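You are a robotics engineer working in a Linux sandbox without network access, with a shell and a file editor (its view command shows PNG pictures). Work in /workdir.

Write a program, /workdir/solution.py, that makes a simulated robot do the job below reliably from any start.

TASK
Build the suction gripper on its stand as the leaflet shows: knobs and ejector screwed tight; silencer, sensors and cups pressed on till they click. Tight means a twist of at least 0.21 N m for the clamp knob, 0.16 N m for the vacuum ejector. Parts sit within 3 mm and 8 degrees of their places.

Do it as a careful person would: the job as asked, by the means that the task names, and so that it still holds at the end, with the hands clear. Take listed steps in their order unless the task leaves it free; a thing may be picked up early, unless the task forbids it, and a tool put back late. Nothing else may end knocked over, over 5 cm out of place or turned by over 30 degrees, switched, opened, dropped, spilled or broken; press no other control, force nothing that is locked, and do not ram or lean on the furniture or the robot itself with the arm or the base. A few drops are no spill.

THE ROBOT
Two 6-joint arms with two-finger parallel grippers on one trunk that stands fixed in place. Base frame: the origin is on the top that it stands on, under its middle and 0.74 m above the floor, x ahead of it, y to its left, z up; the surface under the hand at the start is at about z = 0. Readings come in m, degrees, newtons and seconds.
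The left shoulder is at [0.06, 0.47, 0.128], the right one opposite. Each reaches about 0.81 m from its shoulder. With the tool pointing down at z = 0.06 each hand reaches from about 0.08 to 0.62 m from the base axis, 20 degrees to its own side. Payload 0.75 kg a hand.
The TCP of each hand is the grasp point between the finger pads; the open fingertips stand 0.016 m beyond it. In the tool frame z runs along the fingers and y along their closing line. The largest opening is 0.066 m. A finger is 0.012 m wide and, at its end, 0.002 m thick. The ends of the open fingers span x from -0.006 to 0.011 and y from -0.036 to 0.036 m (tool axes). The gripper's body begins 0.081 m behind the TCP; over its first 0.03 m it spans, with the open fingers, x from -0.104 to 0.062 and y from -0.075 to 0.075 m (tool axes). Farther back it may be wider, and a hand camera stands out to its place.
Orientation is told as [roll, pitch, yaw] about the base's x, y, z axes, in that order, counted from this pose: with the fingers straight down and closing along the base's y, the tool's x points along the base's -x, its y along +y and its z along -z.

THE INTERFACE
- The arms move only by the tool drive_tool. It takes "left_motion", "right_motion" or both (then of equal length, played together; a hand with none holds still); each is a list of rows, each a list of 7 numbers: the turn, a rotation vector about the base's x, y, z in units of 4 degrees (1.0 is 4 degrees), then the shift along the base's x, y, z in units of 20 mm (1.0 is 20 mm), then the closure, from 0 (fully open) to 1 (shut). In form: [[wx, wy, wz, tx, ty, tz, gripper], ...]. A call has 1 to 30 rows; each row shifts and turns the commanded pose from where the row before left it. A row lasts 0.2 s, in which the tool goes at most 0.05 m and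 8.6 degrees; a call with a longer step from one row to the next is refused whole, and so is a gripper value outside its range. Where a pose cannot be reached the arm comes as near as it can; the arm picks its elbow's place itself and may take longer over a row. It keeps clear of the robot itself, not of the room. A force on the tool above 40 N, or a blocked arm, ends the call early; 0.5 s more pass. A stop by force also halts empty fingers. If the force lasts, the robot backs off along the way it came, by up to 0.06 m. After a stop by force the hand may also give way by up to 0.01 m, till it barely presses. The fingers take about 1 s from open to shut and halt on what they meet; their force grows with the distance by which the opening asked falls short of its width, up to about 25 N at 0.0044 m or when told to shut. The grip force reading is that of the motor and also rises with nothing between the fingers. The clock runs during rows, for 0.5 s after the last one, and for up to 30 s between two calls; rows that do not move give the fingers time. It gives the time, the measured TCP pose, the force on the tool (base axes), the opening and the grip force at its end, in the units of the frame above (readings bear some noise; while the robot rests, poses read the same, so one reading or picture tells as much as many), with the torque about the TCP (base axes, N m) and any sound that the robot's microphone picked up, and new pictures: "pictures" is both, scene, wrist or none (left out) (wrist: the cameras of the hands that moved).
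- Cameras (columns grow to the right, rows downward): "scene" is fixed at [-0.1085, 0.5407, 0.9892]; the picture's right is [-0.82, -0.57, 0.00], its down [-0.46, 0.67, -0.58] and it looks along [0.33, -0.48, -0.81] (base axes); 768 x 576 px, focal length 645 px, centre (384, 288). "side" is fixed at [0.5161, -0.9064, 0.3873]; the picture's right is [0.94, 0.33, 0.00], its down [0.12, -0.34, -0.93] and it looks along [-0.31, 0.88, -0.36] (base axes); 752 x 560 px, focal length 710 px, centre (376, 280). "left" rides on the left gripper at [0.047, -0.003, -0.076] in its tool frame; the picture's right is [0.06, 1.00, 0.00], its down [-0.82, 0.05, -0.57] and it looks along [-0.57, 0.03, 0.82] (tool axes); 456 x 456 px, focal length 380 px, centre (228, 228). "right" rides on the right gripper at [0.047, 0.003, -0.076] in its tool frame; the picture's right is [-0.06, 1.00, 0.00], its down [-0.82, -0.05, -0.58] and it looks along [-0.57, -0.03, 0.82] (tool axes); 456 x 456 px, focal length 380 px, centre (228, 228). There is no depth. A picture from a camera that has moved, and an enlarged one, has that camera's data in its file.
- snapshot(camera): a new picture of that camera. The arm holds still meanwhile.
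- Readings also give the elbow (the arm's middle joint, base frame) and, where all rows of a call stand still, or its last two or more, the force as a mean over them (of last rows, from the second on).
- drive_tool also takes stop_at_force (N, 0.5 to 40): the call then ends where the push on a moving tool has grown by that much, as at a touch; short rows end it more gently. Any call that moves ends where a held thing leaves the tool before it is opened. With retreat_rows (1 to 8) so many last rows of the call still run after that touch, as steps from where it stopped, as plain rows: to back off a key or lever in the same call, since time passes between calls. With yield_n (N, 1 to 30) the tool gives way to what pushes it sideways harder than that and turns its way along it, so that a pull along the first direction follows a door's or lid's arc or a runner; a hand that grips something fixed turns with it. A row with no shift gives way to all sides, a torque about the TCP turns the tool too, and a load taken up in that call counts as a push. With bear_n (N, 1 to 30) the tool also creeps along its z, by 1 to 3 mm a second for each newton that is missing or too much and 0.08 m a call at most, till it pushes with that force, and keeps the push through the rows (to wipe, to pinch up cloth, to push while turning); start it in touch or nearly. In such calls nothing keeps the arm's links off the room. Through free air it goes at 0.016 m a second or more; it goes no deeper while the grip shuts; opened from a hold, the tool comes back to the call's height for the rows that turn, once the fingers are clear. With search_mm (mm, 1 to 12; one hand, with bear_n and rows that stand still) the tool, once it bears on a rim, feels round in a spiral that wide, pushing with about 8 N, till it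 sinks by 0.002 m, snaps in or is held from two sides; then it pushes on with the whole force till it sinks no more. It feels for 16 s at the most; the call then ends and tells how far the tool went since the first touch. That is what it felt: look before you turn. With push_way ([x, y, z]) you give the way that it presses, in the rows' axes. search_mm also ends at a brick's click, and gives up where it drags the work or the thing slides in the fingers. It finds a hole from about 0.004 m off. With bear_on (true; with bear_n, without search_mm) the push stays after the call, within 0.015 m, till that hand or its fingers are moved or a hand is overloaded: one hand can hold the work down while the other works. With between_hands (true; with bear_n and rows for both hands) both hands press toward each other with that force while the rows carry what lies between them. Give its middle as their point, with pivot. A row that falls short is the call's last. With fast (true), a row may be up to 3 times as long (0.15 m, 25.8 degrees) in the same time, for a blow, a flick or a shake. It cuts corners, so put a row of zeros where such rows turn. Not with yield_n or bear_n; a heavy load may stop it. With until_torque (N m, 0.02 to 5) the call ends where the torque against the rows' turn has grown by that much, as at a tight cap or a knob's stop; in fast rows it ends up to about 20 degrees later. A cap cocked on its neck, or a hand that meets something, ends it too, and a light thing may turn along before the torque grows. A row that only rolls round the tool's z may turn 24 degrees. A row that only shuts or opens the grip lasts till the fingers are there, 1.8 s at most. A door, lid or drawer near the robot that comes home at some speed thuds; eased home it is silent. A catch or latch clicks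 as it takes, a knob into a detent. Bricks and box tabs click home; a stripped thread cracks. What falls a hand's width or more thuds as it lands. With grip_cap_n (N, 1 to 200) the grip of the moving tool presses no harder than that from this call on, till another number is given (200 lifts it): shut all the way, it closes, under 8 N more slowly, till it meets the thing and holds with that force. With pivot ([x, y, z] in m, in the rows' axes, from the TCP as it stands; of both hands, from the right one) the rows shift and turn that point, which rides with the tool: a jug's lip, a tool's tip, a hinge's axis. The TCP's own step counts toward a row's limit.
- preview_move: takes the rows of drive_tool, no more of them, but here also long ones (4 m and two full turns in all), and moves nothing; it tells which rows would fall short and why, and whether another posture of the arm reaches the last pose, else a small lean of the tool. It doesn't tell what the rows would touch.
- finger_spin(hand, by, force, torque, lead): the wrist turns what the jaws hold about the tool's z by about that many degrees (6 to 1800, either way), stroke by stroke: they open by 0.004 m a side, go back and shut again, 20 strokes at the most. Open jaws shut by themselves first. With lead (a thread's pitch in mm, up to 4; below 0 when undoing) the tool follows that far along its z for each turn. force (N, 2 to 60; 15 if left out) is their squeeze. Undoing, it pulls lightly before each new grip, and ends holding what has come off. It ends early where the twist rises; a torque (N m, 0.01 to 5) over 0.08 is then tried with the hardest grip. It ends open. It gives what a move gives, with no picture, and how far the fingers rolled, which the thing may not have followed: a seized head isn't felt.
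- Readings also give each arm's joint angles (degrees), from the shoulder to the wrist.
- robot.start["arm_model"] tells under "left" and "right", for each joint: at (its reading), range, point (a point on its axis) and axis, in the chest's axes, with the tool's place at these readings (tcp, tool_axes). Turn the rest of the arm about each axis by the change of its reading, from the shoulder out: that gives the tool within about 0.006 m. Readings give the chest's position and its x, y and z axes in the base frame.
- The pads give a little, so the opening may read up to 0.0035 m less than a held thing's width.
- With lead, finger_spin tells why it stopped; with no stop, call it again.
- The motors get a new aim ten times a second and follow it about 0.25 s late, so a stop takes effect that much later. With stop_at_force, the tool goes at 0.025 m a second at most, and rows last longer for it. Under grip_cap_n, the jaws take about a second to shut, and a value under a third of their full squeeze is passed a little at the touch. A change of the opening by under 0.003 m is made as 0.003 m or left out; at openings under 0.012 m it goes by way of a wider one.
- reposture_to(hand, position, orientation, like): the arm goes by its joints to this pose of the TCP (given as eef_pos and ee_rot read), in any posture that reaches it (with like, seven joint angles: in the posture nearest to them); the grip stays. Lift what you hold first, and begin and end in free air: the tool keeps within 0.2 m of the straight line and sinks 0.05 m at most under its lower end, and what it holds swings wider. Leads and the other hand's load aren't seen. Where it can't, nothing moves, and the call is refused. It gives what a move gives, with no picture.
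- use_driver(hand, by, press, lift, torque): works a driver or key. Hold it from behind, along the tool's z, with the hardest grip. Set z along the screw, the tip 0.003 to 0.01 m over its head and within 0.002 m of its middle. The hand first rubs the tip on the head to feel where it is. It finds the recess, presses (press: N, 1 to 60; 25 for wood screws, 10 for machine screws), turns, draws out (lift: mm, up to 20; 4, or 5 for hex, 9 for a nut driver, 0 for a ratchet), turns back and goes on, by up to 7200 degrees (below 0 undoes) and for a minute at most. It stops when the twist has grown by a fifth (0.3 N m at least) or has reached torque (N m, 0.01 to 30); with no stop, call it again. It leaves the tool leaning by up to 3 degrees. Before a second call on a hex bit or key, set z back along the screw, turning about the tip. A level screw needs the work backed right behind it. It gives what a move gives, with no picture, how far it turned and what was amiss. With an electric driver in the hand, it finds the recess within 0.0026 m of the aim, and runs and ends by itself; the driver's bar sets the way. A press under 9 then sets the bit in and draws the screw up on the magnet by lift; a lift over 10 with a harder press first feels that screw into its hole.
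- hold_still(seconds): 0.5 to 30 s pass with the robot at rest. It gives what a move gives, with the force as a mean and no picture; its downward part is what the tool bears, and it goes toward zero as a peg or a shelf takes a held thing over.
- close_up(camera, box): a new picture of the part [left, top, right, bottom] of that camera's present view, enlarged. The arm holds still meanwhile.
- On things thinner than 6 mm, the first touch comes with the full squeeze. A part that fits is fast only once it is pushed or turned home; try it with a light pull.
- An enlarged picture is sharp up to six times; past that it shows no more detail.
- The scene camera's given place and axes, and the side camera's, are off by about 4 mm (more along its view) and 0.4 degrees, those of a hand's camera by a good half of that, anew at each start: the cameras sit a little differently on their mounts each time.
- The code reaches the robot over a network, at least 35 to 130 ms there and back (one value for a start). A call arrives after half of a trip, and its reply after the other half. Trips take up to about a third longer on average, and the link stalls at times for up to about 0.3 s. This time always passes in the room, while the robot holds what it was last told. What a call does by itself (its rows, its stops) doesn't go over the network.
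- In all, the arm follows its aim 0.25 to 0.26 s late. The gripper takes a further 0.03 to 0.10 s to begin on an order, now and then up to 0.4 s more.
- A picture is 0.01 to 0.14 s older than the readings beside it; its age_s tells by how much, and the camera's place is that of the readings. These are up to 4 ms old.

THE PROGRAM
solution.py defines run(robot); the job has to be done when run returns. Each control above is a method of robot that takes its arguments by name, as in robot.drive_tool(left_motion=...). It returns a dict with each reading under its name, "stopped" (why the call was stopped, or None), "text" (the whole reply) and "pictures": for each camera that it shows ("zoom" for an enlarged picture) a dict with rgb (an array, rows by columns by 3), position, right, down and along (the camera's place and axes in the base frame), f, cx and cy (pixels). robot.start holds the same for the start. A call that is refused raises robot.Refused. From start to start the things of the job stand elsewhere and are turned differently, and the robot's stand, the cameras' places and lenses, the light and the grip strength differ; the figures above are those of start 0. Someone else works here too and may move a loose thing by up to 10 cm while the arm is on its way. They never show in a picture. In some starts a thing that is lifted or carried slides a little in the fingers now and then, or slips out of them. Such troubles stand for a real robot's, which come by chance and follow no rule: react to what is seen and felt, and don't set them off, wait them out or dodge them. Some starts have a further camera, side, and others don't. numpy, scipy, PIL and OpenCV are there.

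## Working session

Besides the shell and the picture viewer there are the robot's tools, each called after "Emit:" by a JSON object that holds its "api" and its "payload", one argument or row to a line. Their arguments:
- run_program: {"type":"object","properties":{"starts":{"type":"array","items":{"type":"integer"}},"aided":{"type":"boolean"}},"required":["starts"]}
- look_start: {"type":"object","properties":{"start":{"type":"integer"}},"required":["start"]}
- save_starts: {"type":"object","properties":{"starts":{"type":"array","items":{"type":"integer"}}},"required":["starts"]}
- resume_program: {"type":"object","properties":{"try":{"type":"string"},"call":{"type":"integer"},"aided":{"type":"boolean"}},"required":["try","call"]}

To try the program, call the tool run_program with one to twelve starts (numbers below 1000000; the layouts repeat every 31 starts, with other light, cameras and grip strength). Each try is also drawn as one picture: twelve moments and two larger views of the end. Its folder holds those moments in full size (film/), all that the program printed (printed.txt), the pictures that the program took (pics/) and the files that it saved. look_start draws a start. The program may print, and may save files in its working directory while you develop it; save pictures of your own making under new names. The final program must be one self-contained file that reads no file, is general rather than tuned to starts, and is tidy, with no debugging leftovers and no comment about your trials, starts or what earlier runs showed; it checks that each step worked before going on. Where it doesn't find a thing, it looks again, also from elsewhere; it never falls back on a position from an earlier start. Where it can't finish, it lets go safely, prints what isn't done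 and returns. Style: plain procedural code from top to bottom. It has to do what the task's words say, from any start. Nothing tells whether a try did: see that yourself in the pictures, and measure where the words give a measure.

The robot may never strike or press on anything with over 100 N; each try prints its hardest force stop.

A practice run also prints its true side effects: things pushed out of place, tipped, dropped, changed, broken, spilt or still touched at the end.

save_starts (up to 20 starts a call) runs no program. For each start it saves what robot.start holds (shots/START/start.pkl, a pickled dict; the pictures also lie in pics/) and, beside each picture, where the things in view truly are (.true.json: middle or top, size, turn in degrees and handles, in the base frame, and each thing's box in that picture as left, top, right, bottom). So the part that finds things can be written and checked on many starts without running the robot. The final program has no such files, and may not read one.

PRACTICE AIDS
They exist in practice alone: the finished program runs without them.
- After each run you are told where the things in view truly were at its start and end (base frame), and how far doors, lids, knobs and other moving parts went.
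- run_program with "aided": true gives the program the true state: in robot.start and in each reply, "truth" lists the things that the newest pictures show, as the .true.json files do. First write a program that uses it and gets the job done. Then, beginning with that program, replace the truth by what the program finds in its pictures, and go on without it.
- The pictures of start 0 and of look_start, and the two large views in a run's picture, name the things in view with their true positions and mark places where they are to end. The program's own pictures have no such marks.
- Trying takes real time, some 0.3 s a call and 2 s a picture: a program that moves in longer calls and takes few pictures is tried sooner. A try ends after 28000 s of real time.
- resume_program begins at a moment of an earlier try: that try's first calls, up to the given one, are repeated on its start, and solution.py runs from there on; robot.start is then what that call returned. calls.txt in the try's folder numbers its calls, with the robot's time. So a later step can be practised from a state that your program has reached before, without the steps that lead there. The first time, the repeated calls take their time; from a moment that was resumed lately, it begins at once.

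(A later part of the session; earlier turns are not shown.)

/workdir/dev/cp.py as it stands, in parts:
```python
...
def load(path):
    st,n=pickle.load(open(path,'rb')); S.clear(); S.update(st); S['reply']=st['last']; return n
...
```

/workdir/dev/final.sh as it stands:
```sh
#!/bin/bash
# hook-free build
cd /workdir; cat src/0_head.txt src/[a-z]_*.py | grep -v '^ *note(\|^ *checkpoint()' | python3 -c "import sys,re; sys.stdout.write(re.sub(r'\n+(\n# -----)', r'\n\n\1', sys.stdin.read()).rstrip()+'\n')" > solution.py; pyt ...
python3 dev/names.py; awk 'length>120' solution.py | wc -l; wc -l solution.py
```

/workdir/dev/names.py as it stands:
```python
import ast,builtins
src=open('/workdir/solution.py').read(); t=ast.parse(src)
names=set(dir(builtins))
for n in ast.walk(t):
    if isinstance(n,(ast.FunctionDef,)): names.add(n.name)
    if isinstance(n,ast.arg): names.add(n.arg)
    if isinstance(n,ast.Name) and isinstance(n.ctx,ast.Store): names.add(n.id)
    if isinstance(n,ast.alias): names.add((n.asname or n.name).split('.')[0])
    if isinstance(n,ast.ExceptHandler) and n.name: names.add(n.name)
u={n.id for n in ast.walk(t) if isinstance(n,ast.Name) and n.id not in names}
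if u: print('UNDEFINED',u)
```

View /workdir/tmp/a.png

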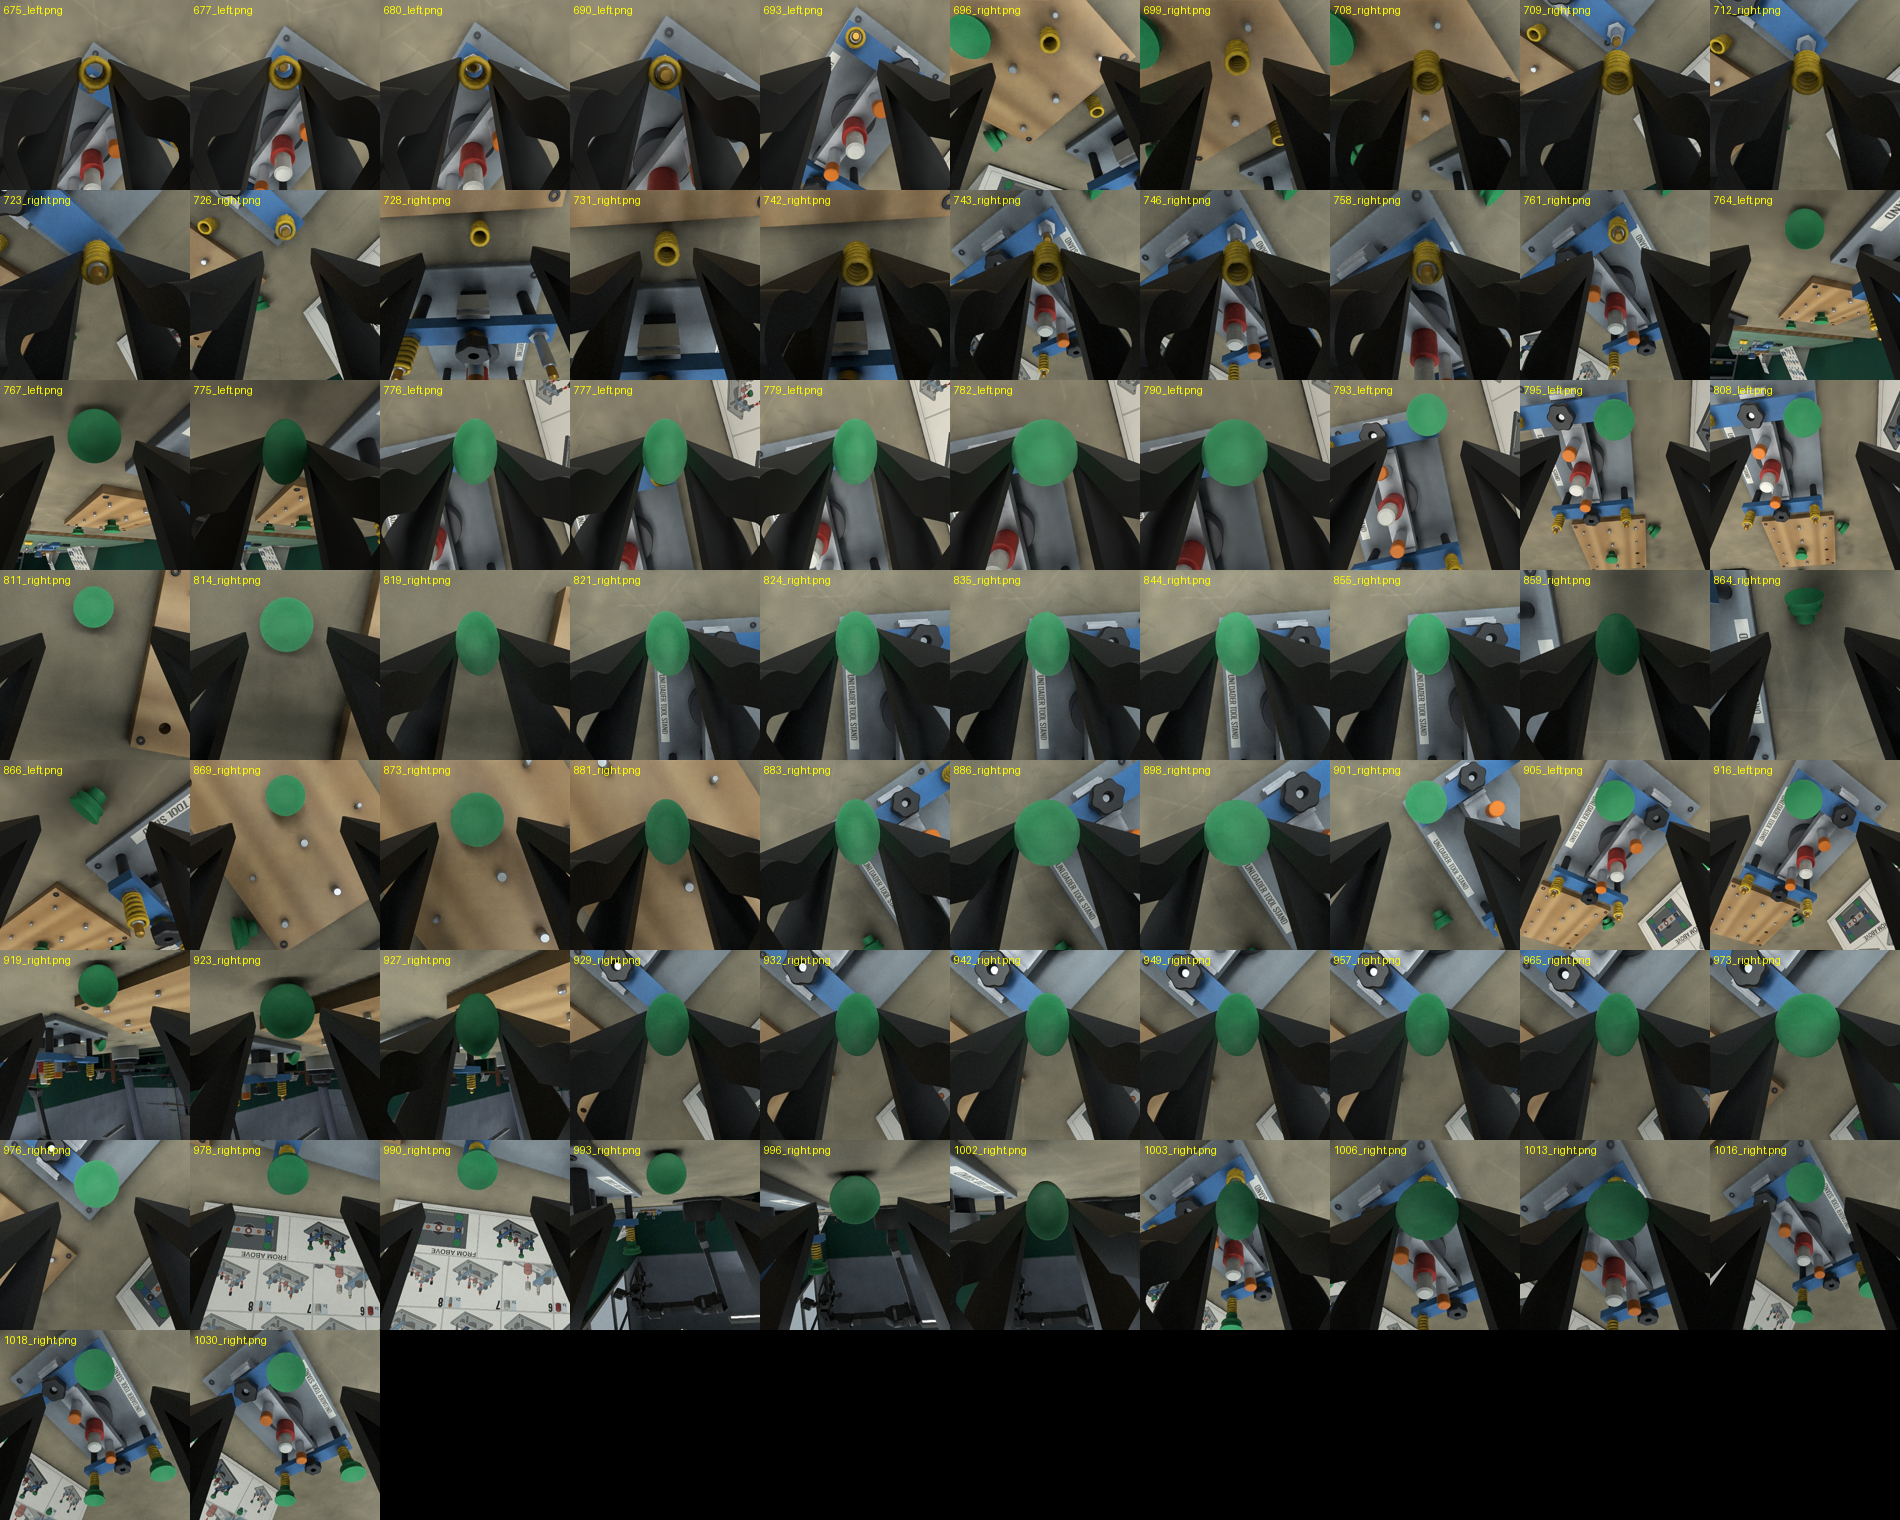

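```bash
cd /workdir && python3 - <<'E'
import glob,os,json
import numpy as np
from PIL import Image, ImageDraw
fs=sorted(glob.glob('runs/035_start224/pics/*.png'),key=lambda f:int(os.path.basename(f).split('_')[0]))
fs=[f for f in fs if 819<=int(os.path.basename(f).split('_')[0])<=866]
n=5; s=380
out=Image.new('RGB',(n*s,s*((len(fs)+n-1)//n)))
for i,f in enumerate(fs):
    j=json.load(open(f[:-4]+'.json')); print(os.path.basename(f),j['position'],j['along'])
    t=Image.open(f).convert('RGB').resize((s,s)); ImageDraw.Draw(t).text((4,4),os.path.basename(f),fill=(255,255,0)); out.paste(t,(s*(i%n),s*(i//n)))
out.save('tmp/a.png')
E
sed -n 92,200p src/m_seat.py
```

```text
819_right.png [0.3011, -0.4148, 0.1435] [0.0993, -0.087, -0.9913]
821_right.png [0.2608, 0.151, 0.2411] [0.0485, -0.1474, -0.9879]
822_zoom.png [0.2608, 0.1511, 0.2413] [0.0487, -0.1471, -0.9879]
824_right.png [0.2603, 0.1499, 0.214] [0.0494, -0.1644, -0.9852]
825_zoom.png [0.2603, 0.1499, 0.214] [0.0494, -0.1644, -0.9852]
835_right.png [0.2617, 0.1508, 0.2175] [0.048, -0.1639, -0.9853]
836_zoom.png [0.2617, 0.1508, 0.2174] [0.0479, -0.164, -0.9853]
844_right.png [0.2609, 0.1531, 0.2175] [0.0487, -0.1767, -0.9831]
845_zoom.png [0.2609, 0.1531, 0.2175] [0.0486, -0.1767, -0.9831]
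855_right.png [0.2646, 0.1519, 0.2174] [0.0411, -0.1891, -0.9811]
856_zoom.png [0.2646, 0.1519, 0.2169] [0.0409, -0.1896, -0.981]
859_right.png [0.1876, -0.0153, 0.1495] [0.1125, 0.2751, -0.9548]
864_right.png [0.1855, 0.0031, 0.1717] [0.1165, 0.2618, -0.9581]
866_left.png [0.1518, 0.0246, 0.164] [0.4648, -0.3953, -0.7922]
            sight_seat(view_after(side, line(side, S["at"][side], aside)), side, step)
            view = view_after(side, line(side, S["at"][side], over_seat(side, seat_pose(step), entry + 0.025)))
    seat = sight_seat(view, side, step)
    straight(side, over_seat(side, seat, entry + 0.012), 0.006)
    return seat


def line_up(side, seat):
    """Sink the held part to just over a seat in short steps, correcting its place on the way.
    False if something holds the hand up before that."""
    part = S["held"][side]
    entry = KINDS[part["kind"]]["entry"]
    for height in (0.004, 0.0028, 0.002, 0.0015):
        straight(side, over_seat(side, seat, min(entry + height, off_seat(part, seat)[1])), 0.003)
        beside, above = off_seat(part, seat)
        note('at', height * 1000, apply(inv(seat), part["T"][:3, 3]) * 1000, tilt_of(inv(seat) @ part["T"]) / DEG, bearing(side))
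        if above < entry + 0.0005 or beside < 0.6 * MM and above < entry + 0.004:
            break
    return above < entry + 0.005


def rise_from(side, seat, asked):
    """Lift the held part clear of a seat, on which it may be pressing since a lower height was asked for."""
    part = S["held"][side]
    clear = max(KINDS[part["kind"]]["entry"] + 0.007, off_seat(part, seat)[1] + 0.005)
    for _ in range(4):
        follow(side, way_up(side, clear - asked))
        asked = off_seat(part, seat)[1]
        if asked > clear - 0.003:
            return


def lower(side, seat):
    """Lower the held part along its seat's axis in short steps, till it is down or something bears it.
    Gives the last height asked for."""
    part = S["held"][side]
    entry, (last, caught) = KINDS[part["kind"]]["entry"], np.array(SINK[part["kind"]]) * MM
    second = entry - 0.0065
    for height in (entry - 0.003, *np.linspace(second, last, 2 + int((second - last) / 0.008))):
        beside, above = off_seat(part, seat)
        if above > height:
            down = shifted(S["at"][side], (height - above) * seat[:3, 2])
            straight(side, down if beside < 0.7 * MM else over_seat(side, seat, height), 0.003)
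            note('lower', height * 1000, apply(inv(seat), part["T"][:3, 3]) * 1000, np.array(S["reply"][side + "_force"]))
            above = off_seat(part, seat)[1]
            if above > max(caught, height + 0.004) or above > height + 0.0012 and bearing(side) > 9:
                break
    return height


def slip_on(side, step):
    """Get the held part onto its seat. Where it catches on the rim, it is lifted and tried a little to one side.
    Gives the seat's pose."""
    part = S["held"][side]
    kind, entry = part["kind"], KINDS[part["kind"]]["entry"]
    if S["built"].pop(step, None):
        part["seated"] = False
        follow(side, way_up(side, entry + 0.012 - off_seat(part, seat_pose(step))[1]))
    seat, held_up = bring_over(side, step), 0
    for tries in range(8):
        view = view_after(side, line(side, S["at"][side], over_seat(side, seat, entry + 0.006), 0.003))
        seat = sight_seat(view, side, step)
        if tilt_of(part["T"]) > 5 * DEG:
            seat = bring_over(side, step)
            continue
        aim = shifted(seat, 0.4 * MM * np.sqrt(tries) * rot_z(2.4 * tries)[0])
        if not line_up(side, aim):
            rise_from(side, seat, entry)
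            held_up += 1
            if held_up == 2:
                break
            continue
        asked = lower(side, aim)
        if over_rim(side, seat) > 0 and off_seat(part, seat)[1] < entry + 0.003 and not KINDS[kind]["spins"]:
            wobble(side, part["in_hand"][:3, 3])
            note('wobbled', apply(inv(seat), part["T"][:3, 3]) * 1000)
            if over_rim(side, seat) < 0.001:
                asked = lower(side, seat)
        if over_rim(side, seat) > 0 and tries % 4 == 3 and kind not in (*PRESSED, "spring"):
            feel_round(side, -seat[:3, 2])
        if over_rim(side, seat) < 0:
            seat = sight_seat(snap(side), side, step)
            note('seen', tries, *(1000 * np.array(off_seat(part, seat))), tilt_of(inv(seat) @ part["T"]) / DEG, opening(side))
            centred = off_seat(part, seat)[0] < 0.005 and tilt_of(part["T"]) < CROOKED
            if centred and over_rim(side, seat) < 0 and (roundness(side) >= 0.8 or tries > 4):
                part["seated"], S["built"][step] = True, part
                return seat
        rise_from(side, seat, asked)
    raise RuntimeError("the %s does not go on its seat" % kind)


def tighten(side, wanted):
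    """Turn the held part slowly till it takes a twist well over the wanted one. False if it is not that far yet."""
    note('q5', S["q"][side][5] / DEG)
    stopped = roll(side, 30 * DEG, 1.5 * DEG, until_torque=1.4 * wanted)[1]
    note('tighten', S["q"][side][5] / DEG, stopped, opening(side) * 1000, twist(side))
    if not stopped and twist(side) < wanted + 0.06:
        return False
    for _ in range(5):
        if twist(side) < wanted + 0.15:
            roll(side, 2.5 * DEG, 1.5 * DEG)
            note('more', S["q"][side][5] / DEG, opening(side) * 1000, twist(side))
    return True


def screw(side, seat):
    """Turn the held part down its thread, stroke by stroke; the last turn is a slow one. True once it is tight."""
    part = S["held"][side]
    kind, height, snug = part["kind"], off_seat(part, seat)[1], False
```

View /workdir/tmp/a.png

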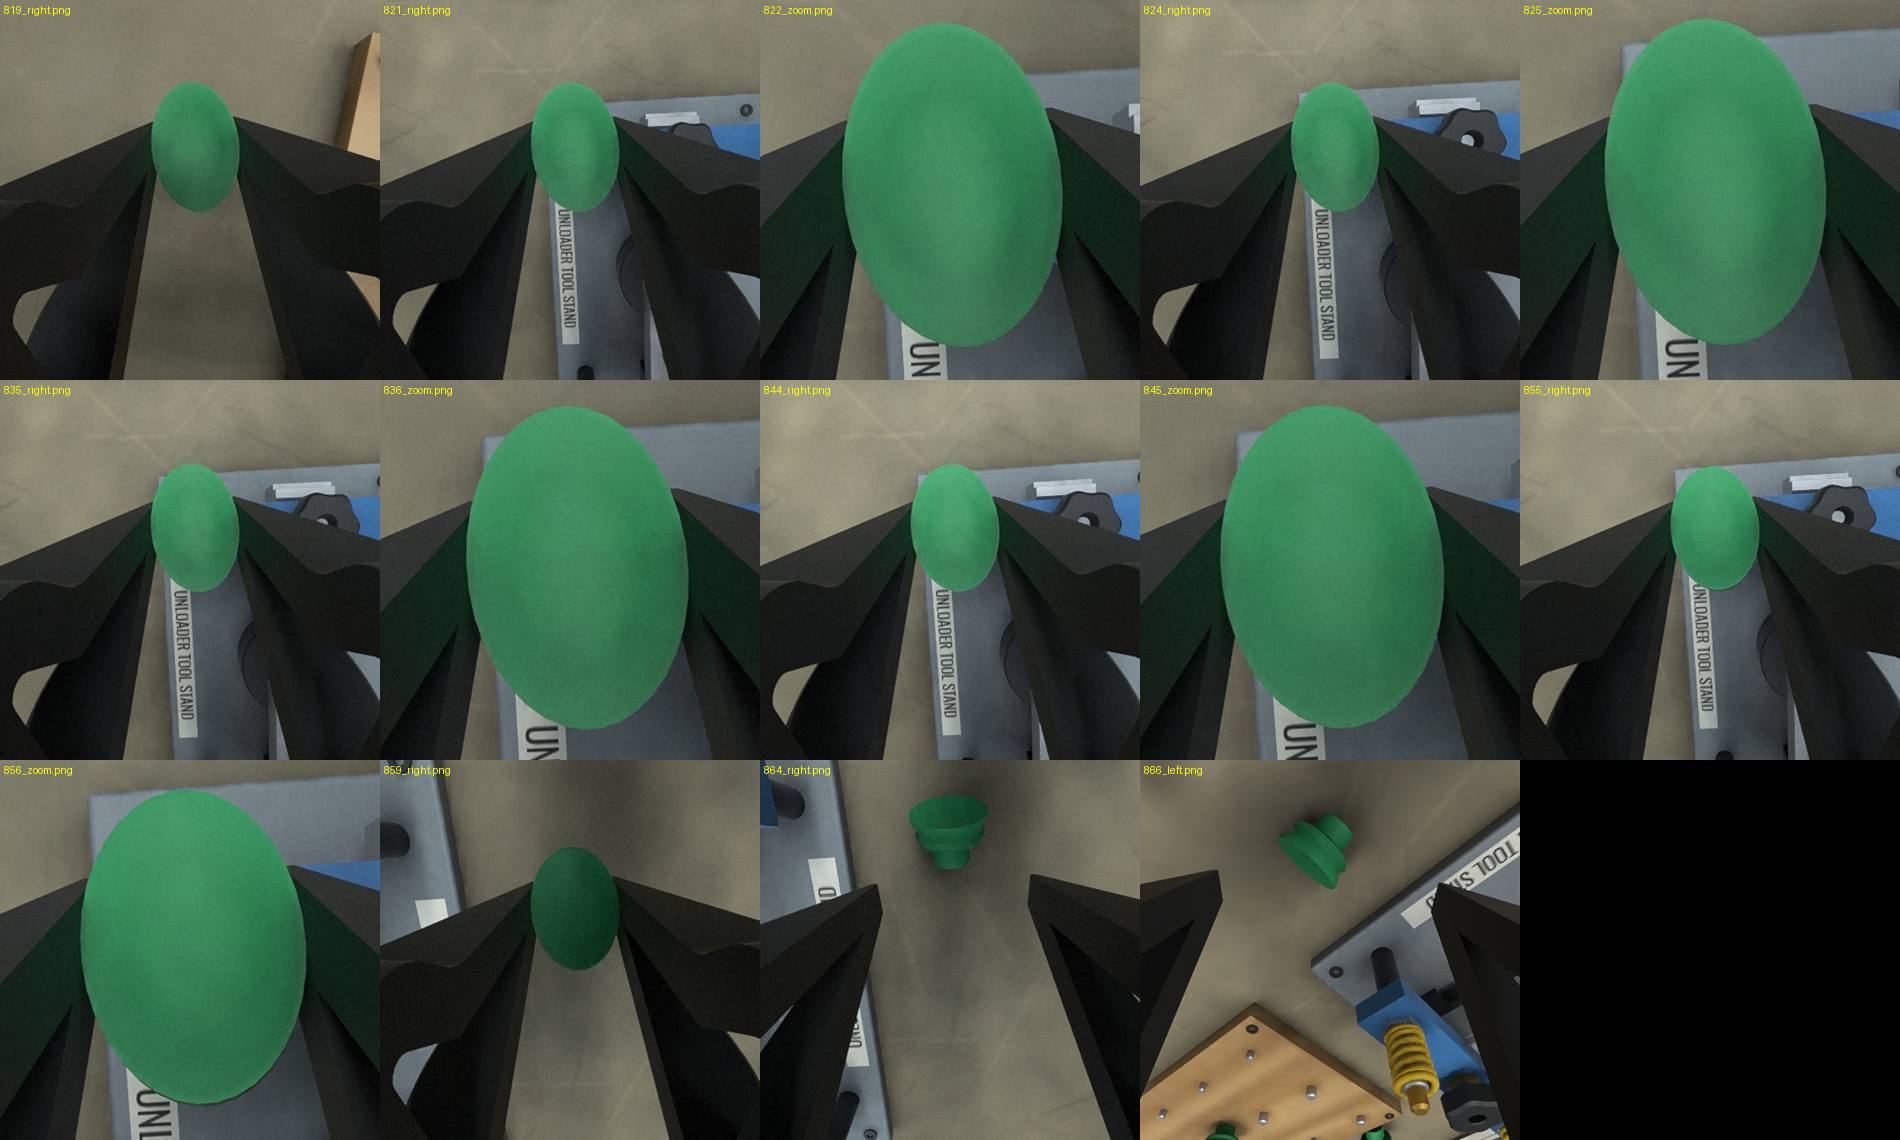

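```bash
cd /workdir && bash dev/final.sh && rm -rf src_bak_036 && cp -r src src_bak_036 && cp solution.py solution_036.py && diff solution_035.py solution.py
```

```text
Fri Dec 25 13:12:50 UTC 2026
0
2669 solution.py
1355a1356,1365
> def mottled(view, T, others):
>     """How uneven a cup's face looks. It is plain, which tells it from the neck's side with much the same outline."""
>     face = apply(T, np.mgrid[-9:10:3, -9:10:3, 24:25].reshape(3, -1).T * MM)
>     seen = unhidden(view, face, others)
>     if unit(view["T"][:3, 3] - face.mean(0)) @ T[:3, 2] < 0.4 or seen.mean() < 0.7:
>         return 0.0
>     u, v = project(view, face[seen])[0].round().astype(int).T
>     return abs(np.diff(np.log(view["tone"][v, u, 0] + 8))).mean()
> 
> 
1397a1408,1409
>     if kind == "cup":
>         colour *= np.interp(mottled(view, T, others), (0.08, 0.2), (1, 0.3))
```

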